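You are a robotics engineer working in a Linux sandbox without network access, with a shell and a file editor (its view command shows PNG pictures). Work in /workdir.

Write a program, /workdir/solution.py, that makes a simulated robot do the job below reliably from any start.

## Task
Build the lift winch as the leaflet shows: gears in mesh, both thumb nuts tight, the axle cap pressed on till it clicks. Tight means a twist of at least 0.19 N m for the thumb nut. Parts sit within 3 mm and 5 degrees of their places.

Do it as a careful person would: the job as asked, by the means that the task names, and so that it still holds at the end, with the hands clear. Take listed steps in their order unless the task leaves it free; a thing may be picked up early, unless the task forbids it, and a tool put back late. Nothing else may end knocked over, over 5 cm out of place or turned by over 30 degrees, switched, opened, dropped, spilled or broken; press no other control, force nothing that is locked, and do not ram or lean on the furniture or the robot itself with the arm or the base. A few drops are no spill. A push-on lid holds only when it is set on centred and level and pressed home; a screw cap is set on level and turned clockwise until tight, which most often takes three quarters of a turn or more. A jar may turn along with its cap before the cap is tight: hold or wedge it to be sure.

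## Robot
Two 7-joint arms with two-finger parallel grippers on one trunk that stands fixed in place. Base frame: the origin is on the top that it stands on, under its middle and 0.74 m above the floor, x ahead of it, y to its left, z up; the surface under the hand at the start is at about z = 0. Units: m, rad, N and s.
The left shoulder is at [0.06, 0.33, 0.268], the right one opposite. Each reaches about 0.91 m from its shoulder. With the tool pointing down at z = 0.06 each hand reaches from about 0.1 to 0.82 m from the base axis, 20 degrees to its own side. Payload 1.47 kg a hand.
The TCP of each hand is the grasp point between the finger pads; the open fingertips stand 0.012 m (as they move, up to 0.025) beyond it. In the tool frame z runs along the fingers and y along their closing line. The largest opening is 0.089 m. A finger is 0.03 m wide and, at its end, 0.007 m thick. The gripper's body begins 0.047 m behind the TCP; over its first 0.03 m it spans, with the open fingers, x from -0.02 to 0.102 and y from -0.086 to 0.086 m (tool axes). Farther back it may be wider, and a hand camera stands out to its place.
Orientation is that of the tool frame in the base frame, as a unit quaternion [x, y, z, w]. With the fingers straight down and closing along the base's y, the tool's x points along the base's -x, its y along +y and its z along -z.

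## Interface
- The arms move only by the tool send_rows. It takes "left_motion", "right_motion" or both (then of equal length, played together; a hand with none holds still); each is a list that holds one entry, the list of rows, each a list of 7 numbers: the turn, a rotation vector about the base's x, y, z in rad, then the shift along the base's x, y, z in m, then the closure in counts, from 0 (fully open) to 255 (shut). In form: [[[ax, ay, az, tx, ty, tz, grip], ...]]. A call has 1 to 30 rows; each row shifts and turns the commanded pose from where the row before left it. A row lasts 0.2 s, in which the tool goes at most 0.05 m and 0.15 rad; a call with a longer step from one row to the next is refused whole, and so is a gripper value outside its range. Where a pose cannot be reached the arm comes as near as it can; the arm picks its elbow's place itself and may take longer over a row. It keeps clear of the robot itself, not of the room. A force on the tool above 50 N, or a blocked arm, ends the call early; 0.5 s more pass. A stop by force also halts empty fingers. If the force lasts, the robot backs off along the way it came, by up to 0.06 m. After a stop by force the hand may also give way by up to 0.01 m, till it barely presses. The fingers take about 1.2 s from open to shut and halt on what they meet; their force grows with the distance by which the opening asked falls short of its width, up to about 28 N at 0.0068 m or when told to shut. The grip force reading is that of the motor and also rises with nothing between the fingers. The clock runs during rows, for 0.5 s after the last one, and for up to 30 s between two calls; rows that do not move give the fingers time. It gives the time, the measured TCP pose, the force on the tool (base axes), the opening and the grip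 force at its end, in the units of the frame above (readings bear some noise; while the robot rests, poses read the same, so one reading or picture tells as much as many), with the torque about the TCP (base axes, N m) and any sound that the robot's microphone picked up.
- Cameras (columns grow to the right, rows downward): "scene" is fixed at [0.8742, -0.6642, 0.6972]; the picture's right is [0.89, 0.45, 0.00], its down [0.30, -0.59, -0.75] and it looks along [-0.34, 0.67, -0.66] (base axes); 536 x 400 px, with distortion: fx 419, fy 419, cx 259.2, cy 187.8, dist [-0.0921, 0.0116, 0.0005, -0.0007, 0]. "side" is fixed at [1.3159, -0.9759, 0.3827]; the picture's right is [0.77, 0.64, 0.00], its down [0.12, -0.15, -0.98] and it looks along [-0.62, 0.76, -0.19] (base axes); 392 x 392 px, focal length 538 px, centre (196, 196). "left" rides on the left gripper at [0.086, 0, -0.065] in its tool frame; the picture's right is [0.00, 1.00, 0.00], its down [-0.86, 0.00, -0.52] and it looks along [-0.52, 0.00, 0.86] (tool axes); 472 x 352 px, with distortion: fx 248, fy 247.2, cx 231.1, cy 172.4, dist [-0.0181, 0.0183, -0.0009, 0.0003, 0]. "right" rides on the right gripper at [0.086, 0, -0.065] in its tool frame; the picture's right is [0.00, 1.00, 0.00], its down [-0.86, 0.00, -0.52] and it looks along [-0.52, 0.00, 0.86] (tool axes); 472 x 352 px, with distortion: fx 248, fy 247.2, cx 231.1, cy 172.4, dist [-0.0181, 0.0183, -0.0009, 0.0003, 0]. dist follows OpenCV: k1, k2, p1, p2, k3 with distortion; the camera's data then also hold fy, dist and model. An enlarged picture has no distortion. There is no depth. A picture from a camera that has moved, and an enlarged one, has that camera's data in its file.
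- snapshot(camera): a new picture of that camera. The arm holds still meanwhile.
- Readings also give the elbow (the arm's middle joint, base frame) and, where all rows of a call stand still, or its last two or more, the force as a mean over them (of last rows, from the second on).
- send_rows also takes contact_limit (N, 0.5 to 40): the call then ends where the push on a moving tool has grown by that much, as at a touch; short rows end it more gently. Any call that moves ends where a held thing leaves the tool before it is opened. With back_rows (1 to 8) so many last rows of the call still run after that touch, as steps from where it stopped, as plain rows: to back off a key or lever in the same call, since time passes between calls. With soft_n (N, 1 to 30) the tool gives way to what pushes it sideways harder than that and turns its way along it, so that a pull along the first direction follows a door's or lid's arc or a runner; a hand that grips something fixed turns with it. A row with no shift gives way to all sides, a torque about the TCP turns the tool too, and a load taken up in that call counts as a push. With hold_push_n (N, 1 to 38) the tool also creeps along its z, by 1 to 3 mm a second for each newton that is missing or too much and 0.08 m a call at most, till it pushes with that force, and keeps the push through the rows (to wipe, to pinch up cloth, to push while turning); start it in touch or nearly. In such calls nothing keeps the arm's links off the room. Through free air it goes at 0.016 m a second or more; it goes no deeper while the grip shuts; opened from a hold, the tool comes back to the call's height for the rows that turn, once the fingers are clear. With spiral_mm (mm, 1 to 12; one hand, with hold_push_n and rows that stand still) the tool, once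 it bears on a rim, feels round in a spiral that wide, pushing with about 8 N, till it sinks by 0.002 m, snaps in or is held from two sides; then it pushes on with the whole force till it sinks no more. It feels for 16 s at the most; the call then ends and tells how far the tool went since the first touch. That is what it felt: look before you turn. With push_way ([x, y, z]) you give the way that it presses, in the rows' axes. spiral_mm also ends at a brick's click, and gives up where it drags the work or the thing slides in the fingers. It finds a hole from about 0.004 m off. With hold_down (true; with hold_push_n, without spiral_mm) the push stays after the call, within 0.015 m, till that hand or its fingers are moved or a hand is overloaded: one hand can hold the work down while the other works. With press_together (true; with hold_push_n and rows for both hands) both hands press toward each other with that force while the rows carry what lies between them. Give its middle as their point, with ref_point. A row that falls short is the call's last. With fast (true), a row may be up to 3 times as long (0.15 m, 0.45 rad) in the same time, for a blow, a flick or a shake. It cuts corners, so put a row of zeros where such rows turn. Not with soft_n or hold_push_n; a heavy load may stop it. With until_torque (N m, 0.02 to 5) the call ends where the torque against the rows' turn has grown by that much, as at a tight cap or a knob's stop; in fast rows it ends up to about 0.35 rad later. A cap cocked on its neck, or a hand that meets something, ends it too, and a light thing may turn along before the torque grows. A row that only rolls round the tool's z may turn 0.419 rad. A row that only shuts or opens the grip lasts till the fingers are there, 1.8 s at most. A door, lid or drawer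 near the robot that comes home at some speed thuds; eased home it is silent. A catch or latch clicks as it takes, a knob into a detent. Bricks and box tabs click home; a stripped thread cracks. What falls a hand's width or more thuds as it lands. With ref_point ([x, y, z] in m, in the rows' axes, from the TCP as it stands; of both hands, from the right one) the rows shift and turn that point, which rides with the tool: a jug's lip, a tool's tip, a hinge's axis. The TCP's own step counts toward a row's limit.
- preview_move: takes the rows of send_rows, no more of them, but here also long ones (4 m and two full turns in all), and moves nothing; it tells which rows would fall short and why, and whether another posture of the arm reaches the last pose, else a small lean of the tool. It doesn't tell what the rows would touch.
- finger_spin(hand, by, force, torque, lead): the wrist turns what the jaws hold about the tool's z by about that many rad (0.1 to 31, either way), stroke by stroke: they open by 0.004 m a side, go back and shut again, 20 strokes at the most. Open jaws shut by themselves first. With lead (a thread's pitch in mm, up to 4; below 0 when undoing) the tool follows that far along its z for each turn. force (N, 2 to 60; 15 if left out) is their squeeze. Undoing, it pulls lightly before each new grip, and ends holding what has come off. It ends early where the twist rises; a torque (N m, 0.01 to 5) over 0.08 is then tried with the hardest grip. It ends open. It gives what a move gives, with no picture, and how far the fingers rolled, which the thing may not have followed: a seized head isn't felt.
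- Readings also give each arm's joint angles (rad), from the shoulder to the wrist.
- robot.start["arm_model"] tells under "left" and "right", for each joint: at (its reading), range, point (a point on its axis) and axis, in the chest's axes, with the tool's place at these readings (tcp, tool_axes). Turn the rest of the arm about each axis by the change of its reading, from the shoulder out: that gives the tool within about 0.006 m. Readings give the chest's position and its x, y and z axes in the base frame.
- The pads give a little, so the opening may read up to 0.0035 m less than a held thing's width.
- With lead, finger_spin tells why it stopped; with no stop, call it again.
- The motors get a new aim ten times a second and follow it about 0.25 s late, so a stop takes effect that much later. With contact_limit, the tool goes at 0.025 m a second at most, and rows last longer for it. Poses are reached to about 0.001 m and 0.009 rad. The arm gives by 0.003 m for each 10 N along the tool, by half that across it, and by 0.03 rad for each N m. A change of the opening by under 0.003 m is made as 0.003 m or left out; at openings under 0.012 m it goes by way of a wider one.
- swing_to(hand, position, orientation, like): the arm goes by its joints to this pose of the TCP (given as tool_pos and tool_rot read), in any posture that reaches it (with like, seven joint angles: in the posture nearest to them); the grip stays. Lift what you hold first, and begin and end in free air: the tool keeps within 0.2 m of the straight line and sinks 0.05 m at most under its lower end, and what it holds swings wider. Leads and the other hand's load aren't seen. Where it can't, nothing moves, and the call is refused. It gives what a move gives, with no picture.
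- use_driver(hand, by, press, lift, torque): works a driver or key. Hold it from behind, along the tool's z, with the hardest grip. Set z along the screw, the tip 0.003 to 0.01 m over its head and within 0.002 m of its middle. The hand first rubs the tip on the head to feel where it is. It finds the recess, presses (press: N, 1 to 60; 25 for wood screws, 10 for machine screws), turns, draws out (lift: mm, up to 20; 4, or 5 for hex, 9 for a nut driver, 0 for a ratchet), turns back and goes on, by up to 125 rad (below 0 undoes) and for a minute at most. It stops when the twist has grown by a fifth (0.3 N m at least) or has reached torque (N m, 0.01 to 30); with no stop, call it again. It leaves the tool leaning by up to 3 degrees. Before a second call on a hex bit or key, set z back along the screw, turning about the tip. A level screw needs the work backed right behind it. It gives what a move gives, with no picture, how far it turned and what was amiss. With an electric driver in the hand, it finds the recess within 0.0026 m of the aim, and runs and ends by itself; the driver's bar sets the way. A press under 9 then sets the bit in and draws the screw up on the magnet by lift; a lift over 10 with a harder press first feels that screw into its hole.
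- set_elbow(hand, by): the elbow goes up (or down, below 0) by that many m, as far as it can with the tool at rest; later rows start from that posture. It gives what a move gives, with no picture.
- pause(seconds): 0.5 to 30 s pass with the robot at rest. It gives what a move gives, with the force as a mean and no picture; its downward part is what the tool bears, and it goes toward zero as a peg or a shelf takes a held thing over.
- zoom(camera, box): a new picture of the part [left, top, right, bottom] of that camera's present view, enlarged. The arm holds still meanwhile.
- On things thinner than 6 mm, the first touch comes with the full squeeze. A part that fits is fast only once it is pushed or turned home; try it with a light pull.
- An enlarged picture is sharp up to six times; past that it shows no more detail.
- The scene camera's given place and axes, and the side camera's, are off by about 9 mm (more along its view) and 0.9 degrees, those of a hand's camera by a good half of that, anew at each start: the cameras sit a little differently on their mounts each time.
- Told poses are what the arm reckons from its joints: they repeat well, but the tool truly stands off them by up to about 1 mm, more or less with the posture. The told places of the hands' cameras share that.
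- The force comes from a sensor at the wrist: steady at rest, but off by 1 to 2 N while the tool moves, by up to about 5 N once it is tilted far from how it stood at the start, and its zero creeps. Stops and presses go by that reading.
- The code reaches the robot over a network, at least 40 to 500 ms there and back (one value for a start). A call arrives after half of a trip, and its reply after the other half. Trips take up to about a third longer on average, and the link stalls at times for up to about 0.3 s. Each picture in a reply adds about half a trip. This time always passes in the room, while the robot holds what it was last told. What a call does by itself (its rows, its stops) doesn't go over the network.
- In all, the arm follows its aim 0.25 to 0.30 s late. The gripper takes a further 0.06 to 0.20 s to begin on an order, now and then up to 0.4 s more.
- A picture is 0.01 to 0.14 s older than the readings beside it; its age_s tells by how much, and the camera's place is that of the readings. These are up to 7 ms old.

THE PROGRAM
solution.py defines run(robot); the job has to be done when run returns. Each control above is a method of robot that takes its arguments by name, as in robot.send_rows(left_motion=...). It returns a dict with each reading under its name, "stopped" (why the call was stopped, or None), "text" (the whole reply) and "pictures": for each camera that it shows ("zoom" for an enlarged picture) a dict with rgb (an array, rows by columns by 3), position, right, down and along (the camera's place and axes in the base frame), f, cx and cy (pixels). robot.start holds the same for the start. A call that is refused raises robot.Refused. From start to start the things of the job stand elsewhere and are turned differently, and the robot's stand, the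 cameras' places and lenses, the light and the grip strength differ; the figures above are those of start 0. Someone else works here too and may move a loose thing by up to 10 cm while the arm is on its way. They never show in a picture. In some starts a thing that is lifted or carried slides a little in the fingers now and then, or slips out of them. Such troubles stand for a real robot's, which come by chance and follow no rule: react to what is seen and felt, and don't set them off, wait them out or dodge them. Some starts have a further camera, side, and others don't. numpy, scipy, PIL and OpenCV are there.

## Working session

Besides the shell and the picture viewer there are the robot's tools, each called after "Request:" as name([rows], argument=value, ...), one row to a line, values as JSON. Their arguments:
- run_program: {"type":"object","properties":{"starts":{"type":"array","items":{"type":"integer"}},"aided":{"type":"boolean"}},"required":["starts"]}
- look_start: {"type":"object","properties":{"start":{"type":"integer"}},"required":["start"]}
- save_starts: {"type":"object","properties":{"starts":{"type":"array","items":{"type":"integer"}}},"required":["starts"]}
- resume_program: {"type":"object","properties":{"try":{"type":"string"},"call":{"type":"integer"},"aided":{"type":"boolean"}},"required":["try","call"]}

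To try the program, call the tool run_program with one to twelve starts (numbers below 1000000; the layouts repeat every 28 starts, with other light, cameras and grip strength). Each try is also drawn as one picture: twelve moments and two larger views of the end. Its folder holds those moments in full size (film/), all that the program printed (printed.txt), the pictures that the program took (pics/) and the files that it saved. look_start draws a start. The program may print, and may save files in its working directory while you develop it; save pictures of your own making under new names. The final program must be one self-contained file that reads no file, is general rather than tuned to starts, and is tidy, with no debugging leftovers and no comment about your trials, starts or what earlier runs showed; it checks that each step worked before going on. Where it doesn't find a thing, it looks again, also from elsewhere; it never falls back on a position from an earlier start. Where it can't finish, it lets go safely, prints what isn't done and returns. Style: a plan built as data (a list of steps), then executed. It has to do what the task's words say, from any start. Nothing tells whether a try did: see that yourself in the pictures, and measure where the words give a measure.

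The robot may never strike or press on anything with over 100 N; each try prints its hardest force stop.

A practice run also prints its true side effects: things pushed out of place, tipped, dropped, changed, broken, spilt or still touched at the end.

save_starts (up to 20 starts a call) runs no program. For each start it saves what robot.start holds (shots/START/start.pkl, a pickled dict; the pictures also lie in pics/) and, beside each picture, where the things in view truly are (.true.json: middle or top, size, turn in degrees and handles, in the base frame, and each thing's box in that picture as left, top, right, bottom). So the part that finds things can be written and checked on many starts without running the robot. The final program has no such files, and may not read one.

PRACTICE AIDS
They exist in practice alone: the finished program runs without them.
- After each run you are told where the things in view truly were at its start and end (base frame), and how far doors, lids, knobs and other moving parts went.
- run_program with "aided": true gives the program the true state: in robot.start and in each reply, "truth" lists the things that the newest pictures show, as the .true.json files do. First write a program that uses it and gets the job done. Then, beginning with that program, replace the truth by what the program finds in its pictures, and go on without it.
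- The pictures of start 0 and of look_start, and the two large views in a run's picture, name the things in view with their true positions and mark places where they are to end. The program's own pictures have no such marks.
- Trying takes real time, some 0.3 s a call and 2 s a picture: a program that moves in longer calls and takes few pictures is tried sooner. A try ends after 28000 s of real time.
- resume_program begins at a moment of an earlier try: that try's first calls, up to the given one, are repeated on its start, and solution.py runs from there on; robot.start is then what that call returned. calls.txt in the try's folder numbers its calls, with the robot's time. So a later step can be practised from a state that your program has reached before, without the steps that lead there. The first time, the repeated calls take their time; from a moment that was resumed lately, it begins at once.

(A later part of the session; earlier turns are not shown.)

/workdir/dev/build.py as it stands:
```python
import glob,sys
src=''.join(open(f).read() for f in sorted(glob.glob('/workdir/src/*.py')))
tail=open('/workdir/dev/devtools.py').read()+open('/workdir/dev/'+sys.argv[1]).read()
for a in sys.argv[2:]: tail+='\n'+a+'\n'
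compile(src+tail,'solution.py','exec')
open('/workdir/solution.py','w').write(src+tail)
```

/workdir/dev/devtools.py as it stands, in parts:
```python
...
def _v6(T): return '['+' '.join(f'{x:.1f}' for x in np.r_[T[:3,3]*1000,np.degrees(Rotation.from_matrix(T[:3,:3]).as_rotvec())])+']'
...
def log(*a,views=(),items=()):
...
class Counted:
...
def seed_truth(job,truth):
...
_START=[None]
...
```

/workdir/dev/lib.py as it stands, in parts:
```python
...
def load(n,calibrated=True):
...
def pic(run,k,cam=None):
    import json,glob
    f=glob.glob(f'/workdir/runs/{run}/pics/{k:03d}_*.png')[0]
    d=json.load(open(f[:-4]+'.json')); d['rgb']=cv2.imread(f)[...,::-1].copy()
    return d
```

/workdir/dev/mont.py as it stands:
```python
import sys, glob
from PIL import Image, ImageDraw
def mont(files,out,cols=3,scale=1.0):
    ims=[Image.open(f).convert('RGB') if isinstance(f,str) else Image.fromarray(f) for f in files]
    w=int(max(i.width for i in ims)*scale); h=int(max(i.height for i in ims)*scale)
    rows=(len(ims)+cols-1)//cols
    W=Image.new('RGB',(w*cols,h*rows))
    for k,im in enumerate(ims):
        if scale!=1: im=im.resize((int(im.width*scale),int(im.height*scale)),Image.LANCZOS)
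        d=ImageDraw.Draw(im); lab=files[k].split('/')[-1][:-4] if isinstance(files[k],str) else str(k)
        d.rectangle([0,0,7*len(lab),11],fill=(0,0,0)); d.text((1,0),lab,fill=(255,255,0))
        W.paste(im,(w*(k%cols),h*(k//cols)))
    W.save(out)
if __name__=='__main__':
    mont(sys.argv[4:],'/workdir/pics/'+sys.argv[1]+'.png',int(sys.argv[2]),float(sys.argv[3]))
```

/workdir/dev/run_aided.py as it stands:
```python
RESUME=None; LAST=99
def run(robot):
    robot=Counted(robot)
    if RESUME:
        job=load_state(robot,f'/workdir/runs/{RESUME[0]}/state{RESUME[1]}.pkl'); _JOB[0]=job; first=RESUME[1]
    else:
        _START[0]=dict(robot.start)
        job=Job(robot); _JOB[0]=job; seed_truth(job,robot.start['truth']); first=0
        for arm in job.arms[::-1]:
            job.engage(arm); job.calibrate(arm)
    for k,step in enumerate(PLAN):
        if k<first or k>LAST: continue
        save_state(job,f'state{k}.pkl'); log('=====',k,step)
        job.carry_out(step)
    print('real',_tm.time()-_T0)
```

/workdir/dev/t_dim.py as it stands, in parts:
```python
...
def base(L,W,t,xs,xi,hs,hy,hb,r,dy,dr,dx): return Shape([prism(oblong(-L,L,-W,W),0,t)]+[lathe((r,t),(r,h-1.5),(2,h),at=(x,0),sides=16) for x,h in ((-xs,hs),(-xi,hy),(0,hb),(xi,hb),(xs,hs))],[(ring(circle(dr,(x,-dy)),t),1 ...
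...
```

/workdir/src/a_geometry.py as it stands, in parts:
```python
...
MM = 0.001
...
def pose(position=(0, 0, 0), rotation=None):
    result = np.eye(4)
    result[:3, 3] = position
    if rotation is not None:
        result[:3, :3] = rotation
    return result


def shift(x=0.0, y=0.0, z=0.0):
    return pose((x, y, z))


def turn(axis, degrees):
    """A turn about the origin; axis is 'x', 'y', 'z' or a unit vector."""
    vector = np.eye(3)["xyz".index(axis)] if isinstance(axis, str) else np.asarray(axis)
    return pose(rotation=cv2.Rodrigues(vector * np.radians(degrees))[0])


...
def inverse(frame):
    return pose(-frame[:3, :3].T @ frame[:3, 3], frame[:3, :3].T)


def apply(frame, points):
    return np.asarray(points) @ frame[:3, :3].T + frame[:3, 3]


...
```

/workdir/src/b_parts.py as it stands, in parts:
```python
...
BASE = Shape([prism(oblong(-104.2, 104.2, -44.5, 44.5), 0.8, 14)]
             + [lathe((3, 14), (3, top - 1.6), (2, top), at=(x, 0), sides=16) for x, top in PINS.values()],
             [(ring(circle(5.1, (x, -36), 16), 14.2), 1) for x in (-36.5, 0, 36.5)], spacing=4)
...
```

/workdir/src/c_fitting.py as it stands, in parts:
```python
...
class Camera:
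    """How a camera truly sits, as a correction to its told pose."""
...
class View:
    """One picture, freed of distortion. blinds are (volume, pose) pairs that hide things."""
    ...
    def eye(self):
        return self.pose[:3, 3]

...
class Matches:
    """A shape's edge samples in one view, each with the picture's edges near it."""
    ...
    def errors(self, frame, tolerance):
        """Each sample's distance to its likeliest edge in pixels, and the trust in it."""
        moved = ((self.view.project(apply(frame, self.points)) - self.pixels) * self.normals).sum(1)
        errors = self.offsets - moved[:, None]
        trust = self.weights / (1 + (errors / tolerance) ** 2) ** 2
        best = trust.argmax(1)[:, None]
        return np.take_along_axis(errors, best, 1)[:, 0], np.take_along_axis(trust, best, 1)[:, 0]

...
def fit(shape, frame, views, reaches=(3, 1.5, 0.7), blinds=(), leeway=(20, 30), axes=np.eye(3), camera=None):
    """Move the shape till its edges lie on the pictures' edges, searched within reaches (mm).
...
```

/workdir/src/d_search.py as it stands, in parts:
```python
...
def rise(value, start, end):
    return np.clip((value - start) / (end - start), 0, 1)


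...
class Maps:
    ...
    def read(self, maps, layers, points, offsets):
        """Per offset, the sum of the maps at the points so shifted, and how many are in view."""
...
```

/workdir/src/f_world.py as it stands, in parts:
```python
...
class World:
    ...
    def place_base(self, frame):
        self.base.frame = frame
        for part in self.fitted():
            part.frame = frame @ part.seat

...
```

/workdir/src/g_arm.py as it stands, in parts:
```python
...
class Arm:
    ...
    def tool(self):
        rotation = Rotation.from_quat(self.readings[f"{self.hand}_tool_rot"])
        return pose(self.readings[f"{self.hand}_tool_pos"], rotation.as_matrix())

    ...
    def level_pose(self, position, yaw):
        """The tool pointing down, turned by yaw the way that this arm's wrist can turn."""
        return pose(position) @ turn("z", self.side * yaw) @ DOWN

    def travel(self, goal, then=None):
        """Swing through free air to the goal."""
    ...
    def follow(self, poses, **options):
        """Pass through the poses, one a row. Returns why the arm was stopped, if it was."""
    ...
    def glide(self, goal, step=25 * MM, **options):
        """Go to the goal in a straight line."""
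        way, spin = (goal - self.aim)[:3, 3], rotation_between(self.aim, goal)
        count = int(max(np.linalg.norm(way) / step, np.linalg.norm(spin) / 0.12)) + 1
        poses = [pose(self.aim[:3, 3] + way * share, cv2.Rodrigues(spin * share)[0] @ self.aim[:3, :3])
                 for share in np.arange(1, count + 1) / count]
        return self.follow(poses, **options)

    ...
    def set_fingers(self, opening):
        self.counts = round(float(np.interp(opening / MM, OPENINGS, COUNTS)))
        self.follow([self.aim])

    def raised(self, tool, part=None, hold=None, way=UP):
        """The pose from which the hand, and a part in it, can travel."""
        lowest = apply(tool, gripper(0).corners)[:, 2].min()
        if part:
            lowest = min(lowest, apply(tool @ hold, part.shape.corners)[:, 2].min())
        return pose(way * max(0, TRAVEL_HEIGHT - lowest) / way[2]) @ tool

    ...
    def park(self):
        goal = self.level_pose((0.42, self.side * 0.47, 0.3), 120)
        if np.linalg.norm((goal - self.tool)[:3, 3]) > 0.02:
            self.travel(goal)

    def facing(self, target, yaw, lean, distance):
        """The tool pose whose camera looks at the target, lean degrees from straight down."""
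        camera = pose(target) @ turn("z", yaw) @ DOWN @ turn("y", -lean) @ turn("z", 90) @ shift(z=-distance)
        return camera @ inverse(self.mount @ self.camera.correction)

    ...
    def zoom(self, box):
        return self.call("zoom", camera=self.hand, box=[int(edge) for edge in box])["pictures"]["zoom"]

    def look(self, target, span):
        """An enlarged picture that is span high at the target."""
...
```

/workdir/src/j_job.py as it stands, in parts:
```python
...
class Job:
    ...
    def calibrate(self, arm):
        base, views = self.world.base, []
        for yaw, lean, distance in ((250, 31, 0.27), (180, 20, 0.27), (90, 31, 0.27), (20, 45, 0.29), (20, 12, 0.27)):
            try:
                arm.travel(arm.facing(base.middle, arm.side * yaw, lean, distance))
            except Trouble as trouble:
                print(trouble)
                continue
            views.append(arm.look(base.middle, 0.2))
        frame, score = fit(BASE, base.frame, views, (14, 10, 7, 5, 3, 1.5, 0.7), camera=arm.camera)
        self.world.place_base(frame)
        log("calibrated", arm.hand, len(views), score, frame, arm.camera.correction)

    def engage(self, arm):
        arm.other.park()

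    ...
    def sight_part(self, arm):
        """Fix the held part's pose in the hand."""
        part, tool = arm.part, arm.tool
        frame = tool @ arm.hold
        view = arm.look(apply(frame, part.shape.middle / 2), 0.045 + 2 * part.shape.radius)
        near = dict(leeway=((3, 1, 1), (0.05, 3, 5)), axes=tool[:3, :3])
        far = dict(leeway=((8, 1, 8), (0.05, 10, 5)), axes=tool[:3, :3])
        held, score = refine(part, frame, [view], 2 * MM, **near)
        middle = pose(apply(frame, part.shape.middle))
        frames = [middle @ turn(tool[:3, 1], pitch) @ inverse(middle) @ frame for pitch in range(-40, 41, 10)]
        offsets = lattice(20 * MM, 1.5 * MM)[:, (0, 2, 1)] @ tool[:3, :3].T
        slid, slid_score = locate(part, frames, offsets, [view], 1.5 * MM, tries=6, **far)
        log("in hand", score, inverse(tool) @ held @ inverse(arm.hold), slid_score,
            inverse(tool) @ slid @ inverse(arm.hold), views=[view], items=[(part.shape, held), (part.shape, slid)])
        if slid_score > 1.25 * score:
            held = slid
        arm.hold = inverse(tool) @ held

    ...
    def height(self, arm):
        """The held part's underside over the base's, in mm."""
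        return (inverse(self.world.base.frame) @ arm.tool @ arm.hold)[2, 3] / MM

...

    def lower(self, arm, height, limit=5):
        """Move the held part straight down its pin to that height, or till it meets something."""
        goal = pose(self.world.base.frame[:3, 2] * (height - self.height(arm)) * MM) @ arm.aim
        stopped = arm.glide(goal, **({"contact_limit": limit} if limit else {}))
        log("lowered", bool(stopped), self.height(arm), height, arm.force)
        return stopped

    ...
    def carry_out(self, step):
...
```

View /workdir/runs/013_start1/film.png

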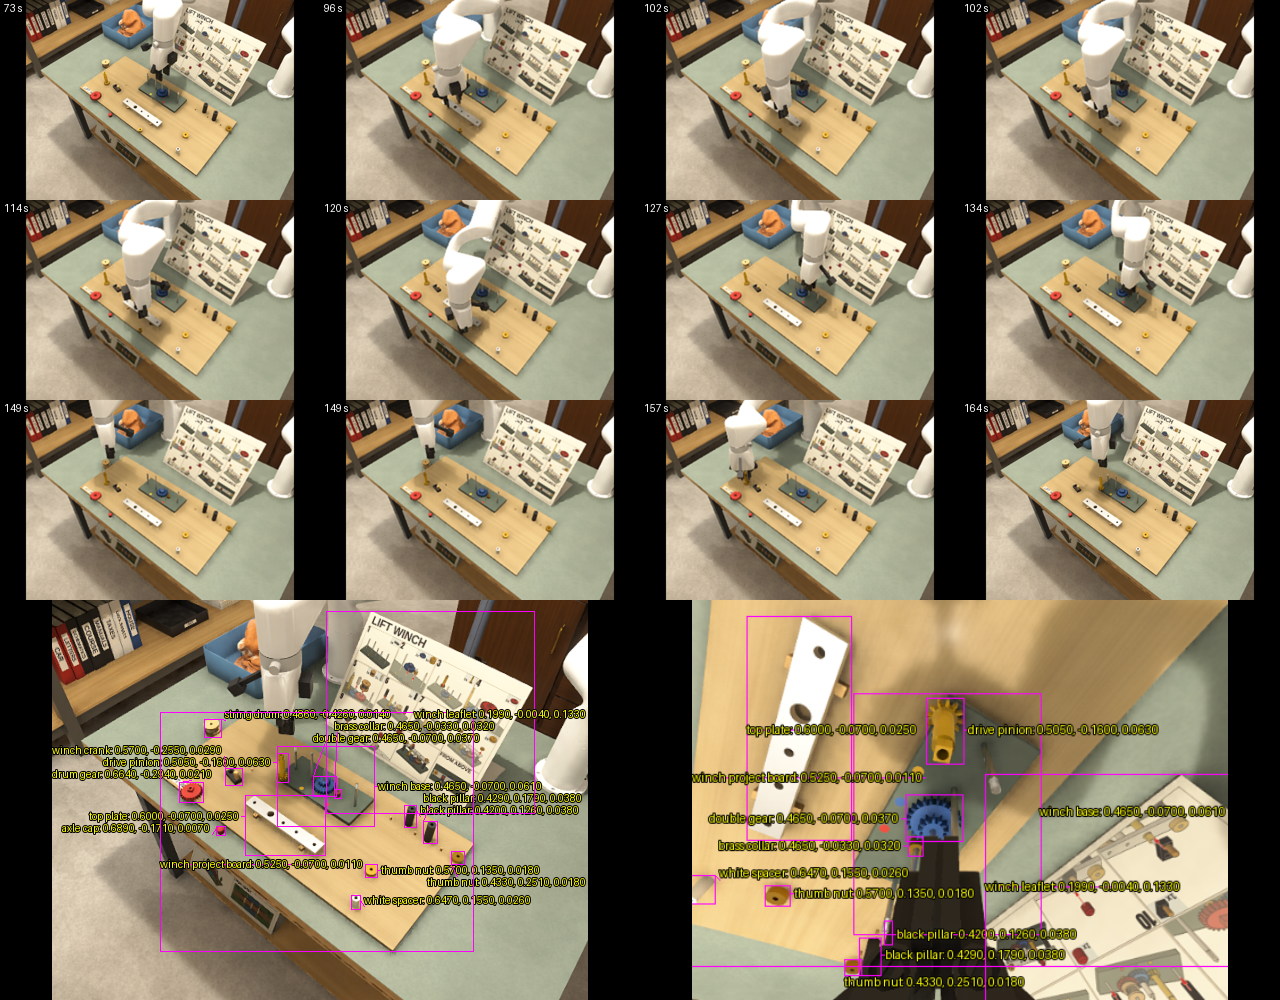

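```bash
cd /workdir
python - <<'E'
s=open('src/j_job.py').read()
s=s.replace("slid_score > 1.25 * score","slid_score > 1.08 * score")
s=s.replace('''    def lower(self, arm, height, limit=5):''','''    def lower(self, arm, height, limit=6):''')
s=s.replace('''({"contact_limit": limit} if limit else {})''','''({"contact_limit": limit, "soft_n": 2} if limit else {})''')
s=s.replace('''self.height(arm), height, arm.force)
        return stopped''','''height, inverse(self.world.base.frame) @ arm.tool @ arm.hold, arm.force)
        return stopped''')
open('src/j_job.py','w').write(s)
E
python dev/build.py run_aided.py LAST=8
```

```text
(no output)
```

Request:
run_program(starts=[7], aided=true)

```text
start 7: the program crashed; ended at 62 s after 32 calls; force stops 0; side effects: none; picture: runs/014_start7/film.png
truly, at the start (base frame, m): winch base middle [0.465, -0.07, 0.061], turned 90.0 degrees; double gear middle [0.413, -0.275, 0.023], turned -93.0 degrees; drive pinion middle [0.5, -0.301, 0.049], turned 104.0 degrees; brass collar middle [0.469, -0.254, 0.018], turned 129.0 degrees; drum gear middle [0.636, -0.286, 0.021], turned -21.0 degrees; string drum middle [0.481, -0.435, 0.014], turned 137.0 degrees; white spacer middle [0.603, 0.228, 0.026], turned -70.0 degrees; black pillar middle [0.354, 0.077, 0.026], turned 103.0 degrees; black pillar middle [0.569, 0.162, 0.038], turned 83.0 degrees; top plate middle [0.6, -0.07, 0.025], turned 90.0 degrees; winch crank middle [0.591, -0.219, 0.029], turned -43.0 degrees; thumb nut middle [0.487, 0.066, 0.018], turned 54.0 degrees; thumb nut middle [0.561, 0.311, 0.006], turned 139.0 degrees; axle cap middle [0.69, 0.01, 0.007], turned 149.0 degrees; winch leaflet middle [0.211, 0.039, 0.133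], turned 84.0 degrees; winch project board middle [0.525, -0.07, 0.011], turned 90.0 degrees
truly, at the end (base frame, m): winch base middle [0.465, -0.07, 0.061], turned 90.0 degrees; double gear middle [0.419, -0.327, 0.023], turned -98.0 degrees; drive pinion middle [0.5, -0.301, 0.049], turned 104.0 degrees; brass collar middle [0.469, -0.254, 0.018], turned 129.0 degrees; drum gear middle [0.636, -0.286, 0.021], turned -21.0 degrees; string drum middle [0.481, -0.435, 0.014], turned 137.0 degrees; white spacer middle [0.603, 0.228, 0.026], turned -70.0 degrees; black pillar middle [0.354, 0.077, 0.026], turned 103.0 degrees; black pillar middle [0.569, 0.162, 0.038], turned 83.0 degrees; top plate middle [0.6, -0.07, 0.025], turned 90.0 degrees; winch crank middle [0.591, -0.219, 0.029], turned -43.0 degrees; thumb nut middle [0.487, 0.066, 0.018], turned 54.0 degrees; thumb nut middle [0.561, 0.311, 0.006], turned 139.0 degrees; axle cap middle [0.69, 0.01, 0.007], turned 149.0 degrees; winch project board middle [0.525, -0.07, 0.011], turned 90.0 degrees; recorder project board middle [0.47, -0.27, -0.244], turned 90.0 degrees
Traceback (most recent call last):
  File "solution.py", line 1569, in run
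    job.carry_out(step)
    ~~~~~~~~~~~~~^^^^^^
  File "solution.py", line 1472, in carry_out
    self.pick(part, transfer)
    ~~~~~~~~~^^^^^^^^^^^^^^^^
  File "solution.py", line 1342, in pick
    raise Trouble(f"the fingers did not close on the {part.name}")
<run_path>.Trouble: the fingers did not close on the double gear
```

```bash
cd /workdir && cat runs/014_start7/log.txt | cut -c1-220; cat runs/014_start7/calls.txt | tail -12; ls runs/014_start7/dbg; python dev/mont.py m 2 1 runs/014_start7/dbg/001*
```

```text
17s c11 calibrated left 5 0.6575 [464.0 -70.6 11.9 -0.0 0.1 89.9] [-3.0 1.4 -2.6 0.7 0.0 -0.0]
32s c22 calibrated right 5 0.5751 [464.2 -69.8 9.1 0.1 0.1 90.0] [1.1 1.0 -4.6 -0.1 0.0 0.1]
32s c22 ===== 0 double gear on the blue
53s c26 inspected double gear 0.3838 [0.1 -0.4 -2.6 -0.0 0.0 -4.6] #1
53s c26 plan double gear on the blue right 0.375 [-0.0 0.0 38.2 0.0 180.0 0.0] [412.6 -275.1 47.6 -135.5 -118.5 -0.0] [464.4 -69.8 61.4 127.2 -127.2 -0.2]
62s c32 gripped double gear 0 0.0276 [0.6 -0.2 0.1 -0.0 -0.2 0.2] [ 0.  -0.3  0.2]
21 32.5 s swing_to
22 32.6 s zoom
23 51.1 s swing_to
24 51.2 s zoom
25 53.4 s swing_to
26 53.5 s zoom
27 54.6 s swing_to
28 56.2 s send_rows
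29 57.4 s send_rows
30 59.1 s send_rows
31 60.0 s send_rows
32 61.6 s send_rows
001_0_inspected.jpg
001_1_inspected.jpg
```

View /workdir/pics/m.png

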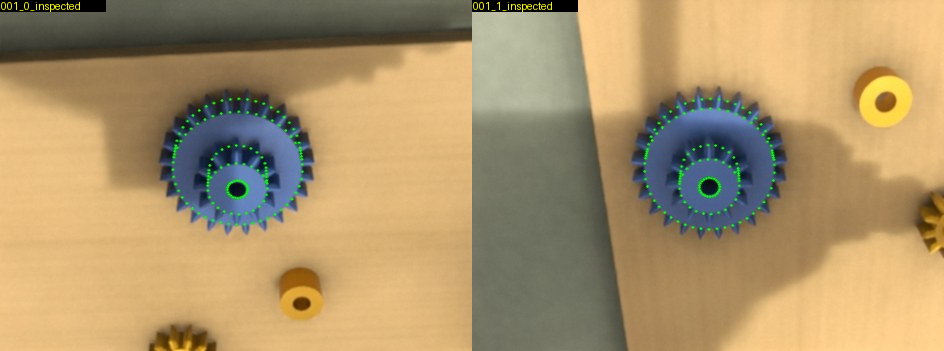

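```bash
cd /workdir
python - <<'E'
s=open('dev/run_aided.py').read()
s=s.replace('''        job.carry_out(step)
''','''        for attempt in range(3):
            try:
                job.carry_out(step); break
            except Trouble as t:
                log('TROUBLE',t)
                if k>=9 or 'did not close' not in str(t) and 'left the tool' not in str(t): raise
                for arm in job.arms:
                    if arm.counts>0:
                        arm.part=None; arm.set_fingers(.06); arm.rise(); arm.park()
                tr=[t for t in robot.snapshot(camera='scene')['truth'] if t['name']==step.part]
                p=[p for p in job.world.parts if p.name==step.part and p.seat is None][0]
                others=[q for q in job.world.parts if q is not p and q.name==p.name]
                t=max(tr,key=lambda t:min([np.linalg.norm(q.middle-t['centre']) for q in others] or [0]))
                p.frame=pose(t['centre'])@turn('z',t['yaw'])@pose(-p.shape.bulk.middle)
''')
open('dev/run_aided.py','w').write(s)
s=open('src/j_job.py').read()
s=s.replace("(14, 10, 7, 5, 3, 1.5, 0.7), camera=arm.camera)","(14, 10, 7, 5, 3, 1.5, 0.7), (), ((30, 30, 0.05), 10), camera=arm.camera)")
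open('src/j_job.py','w').write(s)
E
python dev/build.py run_aided.py LAST=8
```

```text
(no output)
```

Request:
run_program(starts=[7], aided=true)

```text
start 7: the program crashed; ended at 189 s after 102 calls; force stops 0; side effects: lw pinion is still touched; picture: runs/015_start7/film.png
truly, at the start (base frame, m): winch base middle [0.465, -0.07, 0.061], turned 90.0 degrees; double gear middle [0.413, -0.275, 0.023], turned -93.0 degrees; drive pinion middle [0.5, -0.301, 0.049], turned 104.0 degrees; brass collar middle [0.469, -0.254, 0.018], turned 129.0 degrees; drum gear middle [0.636, -0.286, 0.021], turned -21.0 degrees; string drum middle [0.481, -0.435, 0.014], turned 137.0 degrees; white spacer middle [0.603, 0.228, 0.026], turned -70.0 degrees; black pillar middle [0.354, 0.077, 0.026], turned 103.0 degrees; black pillar middle [0.569, 0.162, 0.038], turned 83.0 degrees; top plate middle [0.6, -0.07, 0.025], turned 90.0 degrees; winch crank middle [0.591, -0.219, 0.029], turned -43.0 degrees; thumb nut middle [0.487, 0.066, 0.018], turned 54.0 degrees; thumb nut middle [0.561, 0.311, 0.006], turned 139.0 degrees; axle cap middle [0.69, 0.01, 0.007], turned 149.0 degrees; winch leaflet middle [0.211, 0.039, 0.133], turned 84.0 degrees; winch project board middle [0.525, -0.07, 0.011], turned 90.0 degrees
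truly, at the end (base frame, m): winch base middle [0.465, -0.07, 0.061], turned 90.0 degrees; double gear middle [0.465, -0.07, 0.037], turned 98.0 degrees; drive pinion middle [0.473, -0.104, 0.147], turned -165.0 degrees; brass collar middle [0.465, -0.034, 0.032], turned -111.0 degrees; drum gear middle [0.636, -0.286, 0.021], turned -21.0 degrees; string drum middle [0.481, -0.435, 0.014], turned 137.0 degrees; white spacer middle [0.603, 0.228, 0.026], turned -70.0 degrees; black pillar middle [0.354, 0.077, 0.026], turned 103.0 degrees; black pillar middle [0.569, 0.162, 0.038], turned 83.0 degrees; top plate middle [0.6, -0.07, 0.025], turned 90.0 degrees; winch crank middle [0.591, -0.219, 0.029], turned -43.0 degrees; thumb nut middle [0.487, 0.066, 0.018], turned 54.0 degrees; thumb nut middle [0.561, 0.311, 0.006], turned 139.0 degrees; axle cap middle [0.69, 0.01, 0.007], turned 149.0 degrees; winch project board middle [0.525, -0.07, 0.011], turned 90.0 degrees; winch leaflet middle [0.211, 0.039, 0.133], turned 84.0 degrees
Traceback (most recent call last):
  File "solution.py", line 1571, in run
    job.carry_out(step); break
    ~~~~~~~~~~~~~^^^^^^
  File "solution.py", line 1473, in carry_out
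    self.thread(arm, step, seat)
    ~~~~~~~~~~~^^^^^^^^^^^^^^^^^
  File "solution.py", line 1390, in thread
    arm.check(arm.glide_true(self.over_seat(arm, seat, PINS[step.pin][1] + 6), contact_limit=3))
    ~~~~~~~~~^^^^^^^^^^^^^^^^^^^^^^^^^^^^^^^^^^^^^^^^^^^^^^^^^^^^^^^^^^^^^^^^^^^^^^^^^^^^^^^^^^^
  File "solution.py", line 1000, in check
    raise Trouble(f"the {self.hand} arm was stopped: {stopped}")
<run_path>.Trouble: the right arm was stopped: stopped in row 5 (right hand): the force on the tool changed by as much as was asked; the commanded pose now lies on the row's line, as far along as the tool got
```

```bash
cd /workdir && cat runs/015_start7/log.txt | cut -c1-200; ls runs/015_start7/dbg; python dev/mont.py m 3 1 runs/015_start7/dbg/*in_hand*
```

```text
17s c11 calibrated left 5 0.6542 [464.0 -70.7 12.0 -0.0 0.1 89.9] [-3.1 1.5 -2.6 0.7 0.0 0.0]
32s c22 calibrated right 5 0.5191 [464.2 -69.9 12.0 0.2 0.2 90.7] [-1.1 2.1 -7.5 -0.2 0.4 -0.6]
32s c22 ===== 0 double gear on the blue
53s c26 inspected double gear 0.2309 [1.2 -1.0 0.9 0.8 -4.2 0.3] #1
53s c26 plan double gear on the blue right 0.3864 [-0.0 0.0 38.2 0.0 180.0 0.0] [411.6 -273.4 51.0 104.9 -143.7 5.9] [464.4 -69.9 64.2 127.9 -126.3 -0.3]
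65s c32 gripped double gear 0 0.0276 [-0.1 -0.4 0.2 0.0 -0.0 -0.4] [0.4 0.1 0.1]
65s c32 TROUBLE the fingers did not close on the double gear
89s c40 inspected double gear 0.3819 [-0.2 -0.5 1.5 0.0 0.0 -6.0] #2
89s c40 plan double gear on the blue right 0.4033 [-0.0 0.0 38.2 0.0 180.0 0.0] [450.5 -334.9 51.7 -130.6 -123.9 -0.0] [464.4 -69.9 64.2 127.9 -126.3 -0.3]
97s c46 gripped double gear 0.0277 0.0276 [0.4 0.4 0.4 -0.2 -0.1 0.0] [-0.5 -0.2  0.5]
104s c50 in hand 0.2875 [0.7 -0.2 0.4 -0.0 -0.6 -0.3] 0.303 [-0.4 -0.2 -0.3 0.1 7.2 -0.6] #3
104s c51 base 0.5927 [0.2 -1.0 0.0 -0.0 0.0 0.1] #4
108s c54 touch [0.1 0.0 -0.0 0.0 0.0 0.0] [-0.5 0.5 -7.7 0.1 0.1 -0.2] False [ 0.9 -1.9  0.8]
111s c55 lowered True 11 [-0.7 0.1 14.9 0.1 0.1 -0.1] [ 0.6 -1.4  0.6]
111s c55 reached [-0.7 0.1 14.9 0.1 0.1 -0.1]
114s c58 base after 0.5641 [-0.2 0.1 0.0 -0.0 0.0 0.1]
114s c58 verified 0.3435 [-0.0 0.0 0.4 0.0 -0.0 -0.2] #5
114s c58 ===== 1 brass collar on the red
129s c62 inspected brass collar 0.4935 [0.2 -0.7 -0.1 -0.0 -0.0 1.0] #6
129s c62 plan brass collar on the red right 2.188 [-7.5 0.0 30.3 0.0 180.0 0.0] [474.3 -259.2 42.2 -163.1 76.1 0.0] [464.6 -25.9 56.2 -126.2 -128.1 0.3]
139s c68 gripped brass collar 0.016 0.016 [1.0 -0.3 -0.1 0.0 0.1 0.0] [-0.2 -0.6  0.3]
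145s c72 in hand 0.8019 [1.1 -1.5 0.5 -0.0 -0.7 0.3] 0.8717 [-0.8 -1.6 3.2 -0.0 -2.5 -0.0] #7
145s c73 base 0.5677 [0.2 0.9 -0.0 -0.0 -0.0 -0.1] #8
149s c76 touch [0.1 0.0 0.0 0.0 0.0 0.0] [0.2 -0.4 -3.9 -0.2 -0.2 -0.1] True [-0.3 -0.7  0. ]
149s c77 lowered False 71.51 [36.4 0.3 71.7 0.2 -0.1 179.9] [ 0.2  0.  -0.3]
152s c79 touch [-0.4 0.5 0.0 0.0 0.0 0.0] [-0.9 1.1 -4.0 0.2 0.4 -0.1] True [ 0.2 -0.3  0.2]
152s c80 lowered False 71.41 [37.2 -0.7 71.4 -0.3 0.1 179.9] [-0.2  0.  -0.6]
154s c82 touch [1.1 0.3 0.0 0.0 0.0 0.0] [1.4 -0.4 -7.7 -0.1 -0.1 0.1] False [-0.6 -0.8  0.3]
157s c83 lowered False 11 [35.8 0.4 11.4 0.3 -0.1 -179.9] [ 0.1 -0.2 -0.1]
157s c83 reached [35.8 0.4 11.4 0.3 -0.1 -179.9]
160s c86 base after 0.5242 [0.1 0.0 -0.0 -0.0 -0.0 -0.0]
160s c86 verified 0.4821 [0.0 -0.0 2.0 0.0 -0.0 0.6] #9
160s c86 ===== 2 drive pinion on the yellow
174s c90 inspected drive pinion 0.3649 [0.4 -0.3 -0.2 0.0 -0.0 -0.3] #10
174s c90 plan drive pinion on the yellow right 0.4054 [-0.0 0.0 62.5 0.0 180.0 0.0] [500.2 -300.5 74.8 141.5 -111.2 -0.0] [465.0 -106.1 88.5 -178.3 -24.6 0.5]
181s c96 gripped drive pinion 0.014 0.014 [0.4 -0.1 0.2 0.1 -0.5 0.0] [ 0.  -0.1  0.4]
186s c100 in hand 0.3215 [0.7 -0.5 -0.0 0.0 -0.4 -3.0] 0.3859 [-26.2 -0.2 3.0 0.2 33.4 -0.9] #11
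186s c101 base 0.6419 [0.9 0.3 0.0 -0.0 0.0 0.0] #12
189s c102 TROUBLE the right arm was stopped: stopped in row 5 (right hand): the force on the tool changed by as much as was asked; the commanded pose now lies on the row's line, as far along as the to
001_0_inspected.jpg
001_1_inspected.jpg
002_0_inspected.jpg
002_1_inspected.jpg
003_0_in_hand.jpg
004_0_base.jpg
005_0_verified.jpg
006_0_inspected.jpg
006_1_inspected.jpg
007_0_in_hand.jpg
008_0_base.jpg
009_0_verified.jpg
010_0_inspected.jpg
010_1_inspected.jpg
011_0_in_hand.jpg
012_0_base.jpg
```

View /workdir/pics/m.png

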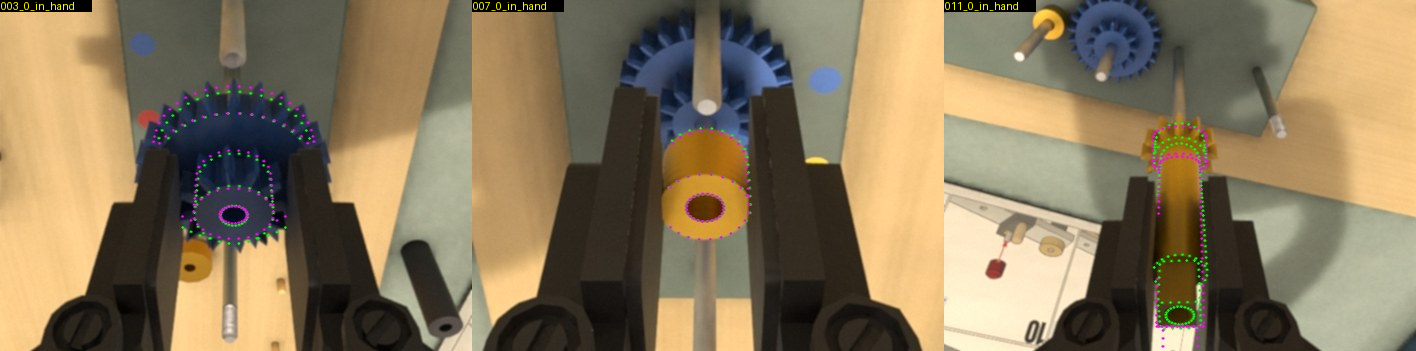

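```bash
cd /workdir && ls runs/014_start7/pics | head -30 | tr '\n' ' '; cat runs/014_start7/pics/*zoom.json | head -c 900; echo; python - <<'E'
import pickle
for n in range(14):
    s=pickle.load(open(f'shots/{n}/start.pkl','rb'))
    print(n,[(k,round(p['f'],1),round(p.get('fy',0) or 0,1),p['cx'],p['cy'],p['rgb'].shape[:2]) for k,p in s['pictures'].items() if k in('left','right')])
E
```

```text
000_left.json 000_left.png 000_right.json 000_right.png 000_scene.json 000_scene.png 000_side.json 000_side.png 004_zoom.json 004_zoom.png 006_zoom.json 006_zoom.png 009_zoom.json 009_zoom.png 011_zoom.json 011_zoom.png 013_zoom.json 013_zoom.png 017_zoom.json 017_zoom.png 020_zoom.json 020_zoom.png 022_zoom.json 022_zoom.png 024_zoom.json 024_zoom.png 027_zoom.json 027_zoom.png 030_zoom.json 030_zoom.png {"position": [0.513, 0.0613, 0.2931], "right": [0.9401, -0.3409, -0.003], "down": [-0.2908, -0.8064, 0.5148], "along": [-0.178, -0.4831, -0.8572], "f": 471.6, "cx": 236.2, "cy": 174.8, "age_s": 0.022}{"position": [0.5581, -0.07, 0.3155], "right": [0.0002, -1.0, -0.0045], "down": [-0.9391, -0.0017, 0.3435], "along": [-0.3435, 0.0043, -0.9391], "f": 469.0, "cx": 235.3, "cy": 175.8, "age_s": 0.036}{"position": [0.4651, -0.2093, 0.2923], "right": [-1.0, 0.0013, 0.001], "down": [0.0017, 0.8543, 0.5198], "along": [-0.0002, 0.5198, -0.8543], "f": 469.2, "cx": 237.2, "cy": 177.8, "age_s": 0.044}{"position": [0.2718, -0.1395, 0.2663], "right": [-0.3392, 0.9407, -0.0], "down": [0.6654, 0.24, 0.7069], "along": [0.665, 0.2397, -0.7073], "f": 505.0, "cx": 237.3, "cy": 174.9, "age_s": 0.032}{"position": [0.412, -0.0888, 0.3256], "right": [-0.3418, 0.9397, 0.0017], "down": [0.9189, 0.3339, 0.2101], "al
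0 [('right', 248.0, 247.2, 231.1, 172.4, (352, 472)), ('left', 248.0, 247.2, 231.1, 172.4, (352, 472))]
1 [('right', 248.0, 247.2, 231.1, 172.4, (352, 472)), ('left', 248.0, 247.2, 231.1, 172.4, (352, 472))]
2 [('right', 248.0, 247.2, 231.1, 172.4, (352, 472)), ('left', 248.0, 247.2, 231.1, 172.4, (352, 472))]
3 [('right', 248.0, 247.2, 231.1, 172.4, (352, 472)), ('left', 248.0, 247.2, 231.1, 172.4, (352, 472))]
4 [('right', 248.0, 247.2, 231.1, 172.4, (352, 472)), ('left', 248.0, 247.2, 231.1, 172.4, (352, 472))]
5 [('right', 248.0, 247.2, 231.1, 172.4, (352, 472)), ('left', 248.0, 247.2, 231.1, 172.4, (352, 472))]
6 [('right', 248.0, 247.2, 231.1, 172.4, (352, 472)), ('left', 248.0, 247.2, 231.1, 172.4, (352, 472))]
7 [('right', 248.0, 247.2, 231.1, 172.4, (352, 472)), ('left', 248.0, 247.2, 231.1, 172.4, (352, 472))]
8 [('right', 248.0, 247.2, 231.1, 172.4, (352, 472)), ('left', 248.0, 247.2, 231.1, 172.4, (352, 472))]
9 [('right', 248.0, 247.2, 231.1, 172.4, (352, 472)), ('left', 248.0, 247.2, 231.1, 172.4, (352, 472))]
10 [('right', 248.0, 247.2, 231.1, 172.4, (352, 472)), ('left', 248.0, 247.2, 231.1, 172.4, (352, 472))]
11 [('right', 248.0, 247.2, 231.1, 172.4, (352, 472)), ('left', 248.0, 247.2, 231.1, 172.4, (352, 472))]
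12 [('right', 248.0, 247.2, 231.1, 172.4, (352, 472)), ('left', 248.0, 247.2, 231.1, 172.4, (352, 472))]
13 [('right', 248.0, 247.2, 231.1, 172.4, (352, 472)), ('left', 248.0, 247.2, 231.1, 172.4, (352, 472))]
```

```bash
cd /workdir/dev && cat > t_f.py <<'E'
from lib import *
exec(open('devtools.py').read())
def rms(frame,views):
    t=[]
    for v in views:
        m=Matches(BASE,frame,v,1.0*MM,()); t.append(m.errors(frame,.5)[1])
    return np.concatenate(t).mean()
def go(name,views,cam,f0):
    fs=[v.f for v in views]; out=[]
    for k in (.96,.97,.98,.99,1,1.01,1.02,1.03,1.04):
        for v,f in zip(views,fs): v.f=f*k
        cam.correction=np.eye(4)
        fr,sc=fit(BASE,f0,views,(14,10,7,5,3,1.5,.7,.7),camera=cam)
        out.append((rms(fr,views),k,fr,cam.correction.copy()))
    b=max(out,key=lambda o:o[0])
    print(name,np.round([o[0] for o in out],3),'z',np.round([o[2][2,3]*1e3 for o in out],1),'\n    best',b[1],_v6(b[2]),_v6(b[3]),' at1',_v6(out[4][3]),flush=True)
for hand,ks in(('left',(4,6,9,11,13)),('right',(17,20,22,24,27))):
    pass
import glob,json
ks=sorted(int(f.split('/')[-1][:3]) for f in glob.glob('/workdir/runs/014_start7/pics/*zoom.png'))
print(ks)
for hand,kk in(('left',ks[:5]),('right',ks[5:10])):
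    cam=Camera(); go('7'+hand,[View(pic('014_start7',k),cam) for k in kk],cam,shift(.465,-.07,.012)@turn('z',90))
for n in (2,3,8,10,11):
    cams,pan,cal=load(n,False)
    for h in cal: go(f'{n}{h}',cal[h],cams[h],shift(.465,-.07,.012)@turn('z',90))
E
python t_f.py
```

```text
[4, 6, 9, 11, 13, 17, 20, 22, 24, 27, 30, 32]
7left [0.39 0.4  0.42 0.44 0.45 0.45 0.43 0.42 0.41] z [11.9 11.9 12.  12.  11.9 11.9 11.9 12.  12. ] 
    best 1 [464.0 -70.6 11.9 -0.0 0.1 89.9] [-3.0 1.4 -2.6 0.7 0.0 -0.0]  at1 [-3.0 1.4 -2.6 0.7 0.0 -0.0]
7right [0.29 0.3  0.32 0.33 0.35 0.36 0.36 0.36 0.35] z [9.2 9.2 9.2 9.2 9.1 9.1 9.1 9.1 9.1] 
    best 1.02 [464.2 -69.7 9.1 0.2 0.1 89.9] [1.4 1.3 -10.3 -0.1 -0.1 0.2]  at1 [1.2 1.0 -4.6 -0.2 -0.0 0.1]
2left [0.32 0.34 0.35 0.37 0.38 0.39 0.38 0.37 0.36] z [11.9 11.9 11.9 11.9 11.8 11.8 11.8 11.8 11.8] 
    best 1.01 [465.1 -70.1 11.8 -0.0 0.1 90.1] [4.9 1.2 1.7 -0.2 0.1 -0.2]  at1 [4.9 1.2 4.4 -0.2 0.1 -0.2]
2right [0.35 0.37 0.39 0.42 0.44 0.46 0.45 0.44 0.42] z [ 9.8 10.  10.  10.  10.  10.  10.  10.  10. ] 
    best 1.01 [464.4 -69.4 10.0 0.1 0.1 90.2] [-2.9 1.9 -1.0 -0.1 -0.0 0.3]  at1 [-2.8 1.8 1.8 -0.1 -0.0 0.3]
3left [0.37 0.39 0.41 0.43 0.44 0.45 0.44 0.43 0.41] z [11.4 11.5 11.5 11.5 11.4 11.3 11.3 11.2 11.2] 
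    best 1.01 [465.1 -70.8 11.3 -0.0 0.2 89.7] [-6.1 -2.6 -13.0 -0.5 -0.4 0.1]  at1 [-5.8 -2.5 -10.2 -0.5 -0.5 0.1]
3right [0.34 0.36 0.38 0.4  0.42 0.42 0.41 0.4  0.38] z [10.5 10.5 10.5 10.5 10.4 10.4 10.3 10.3 10.3] 
    best 1.01 [464.8 -69.1 10.4 0.1 -0.0 89.9] [-2.1 -0.6 5.3 0.4 0.2 -0.0]  at1 [-2.1 -0.6 8.0 0.4 0.2 -0.1]
8left [0.37 0.39 0.42 0.44 0.46 0.45 0.44 0.42 0.41] z [11.7 11.8 11.9 12.  11.9 11.8 11.8 11.8 11.8] 
    best 1 [465.3 -69.5 11.9 -0.0 0.0 89.9] [1.5 1.5 2.8 -0.3 -0.4 0.3]  at1 [1.5 1.5 2.8 -0.3 -0.4 0.3]
8right [0.33 0.34 0.36 0.37 0.38 0.38 0.38 0.37 0.35] z [10.5 10.6 10.7 10.7 10.7 10.7 10.7 10.7 10.7] 
    best 1.01 [464.6 -70.1 10.7 0.1 0.0 90.0] [3.7 0.2 1.6 0.0 -0.6 0.4]  at1 [3.5 0.2 4.3 0.1 -0.6 0.4]
10left [0.34 0.35 0.37 0.38 0.4  0.41 0.41 0.4  0.38] z [10.9 10.9 10.9 10.9 10.9 11.  10.9 10.9 11. ] 
    best 1.01 [465.6 -69.4 11.0 -0.0 0.1 90.0] [-1.6 1.8 -3.9 0.1 0.1 -0.3]  at1 [-1.4 1.8 -1.2 0.1 0.0 -0.2]
10right [0.34 0.36 0.38 0.4  0.42 0.43 0.43 0.42 0.41] z [10.4 10.5 10.5 10.5 10.5 10.5 10.5 10.4 10.4] 
    best 1.01 [464.4 -69.9 10.5 0.0 0.1 90.3] [-1.1 1.3 -7.7 0.0 0.2 0.2]  at1 [-1.2 1.3 -4.8 0.0 0.2 0.2]
11left [0.36 0.38 0.4  0.42 0.43 0.44 0.44 0.43 0.41] z [11.9 12.  12.  11.9 11.9 11.8 11.8 11.7 11.7] 
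    best 1.01 [465.1 -69.8 11.8 0.0 -0.1 89.9] [-1.8 -2.1 -5.8 -0.2 -0.2 1.2]  at1 [-1.7 -2.0 -3.1 -0.1 -0.3 1.2]
11right [0.4  0.43 0.46 0.49 0.51 0.52 0.51 0.5  0.48] z [10.6 10.9 11.  11.  10.9 10.8 10.7 10.7 10.7] 
    best 1.01 [465.2 -69.3 10.8 0.1 -0.0 90.4] [5.4 -2.2 -9.7 -0.2 0.3 -0.7]  at1 [5.3 -2.2 -7.0 -0.2 0.4 -0.7]
```

```bash
cd /workdir && cat > dev/x_fing.py <<'E'
def run(robot):
    robot=Counted(robot); _START[0]=dict(robot.start)
    job=Job(robot); _JOB[0]=job; seed_truth(job,robot.start['truth']); L=[]
    base=job.world.base
    for arm in job.arms[::-1]:
        job.engage(arm)
        oz=arm.zoom
        def z(box,arm=arm,oz=oz):
            p=oz(box); L.append(dict(tag=tag,cam=arm.hand,pic=p,tool=arm.tool,opening=arm.opening)); return p
        arm.zoom=z; tag='cal'
        f0=base.frame.copy(); job.calibrate(arm); job.world.place_base(f0)
        tag='near'
        for yaw in (100,200):
            try: arm.travel(arm.facing(base.middle+(0,0,.02),arm.side*yaw,35,.2)); arm.look(base.middle,.16)
            except Trouble as t: log(t)
        tag='fing'
        arm.travel(arm.level_pose((.5,-.07+arm.side*.22,.16),180))
        for o in (.0888,.06,.04,.025,.0):
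            arm.set_fingers(o); arm.follow([arm.aim]*2); arm.look(apply(arm.tool,(0,0,.005)),max(o,.03)+.02)
        for y in (-.07+arm.side*.1,):
            g=arm.level_pose((.53,y,.012+.0247+.006),180)
            arm.travel(arm.raised(g),g)
            for o in (0,.025):
                arm.set_fingers(o); arm.glide(g)
                st=arm.glide(shift(z=-.012)@g,contact_limit=3); z0=arm.tool[2,3]
                arm.follow([shift(z=-.001)@arm.aim]*4)
                log('touch',arm.hand,arm.opening,bool(st),z0*1e3-12,arm.tool[2,3]*1e3-12,arm.force)
                arm.glide(g)
            arm.rise()
        arm.set_fingers(.0888)
    _pk.dump(L,open('log.pkl','wb'))
E
python dev/build.py x_fing.py
```

```text
(no output)
```

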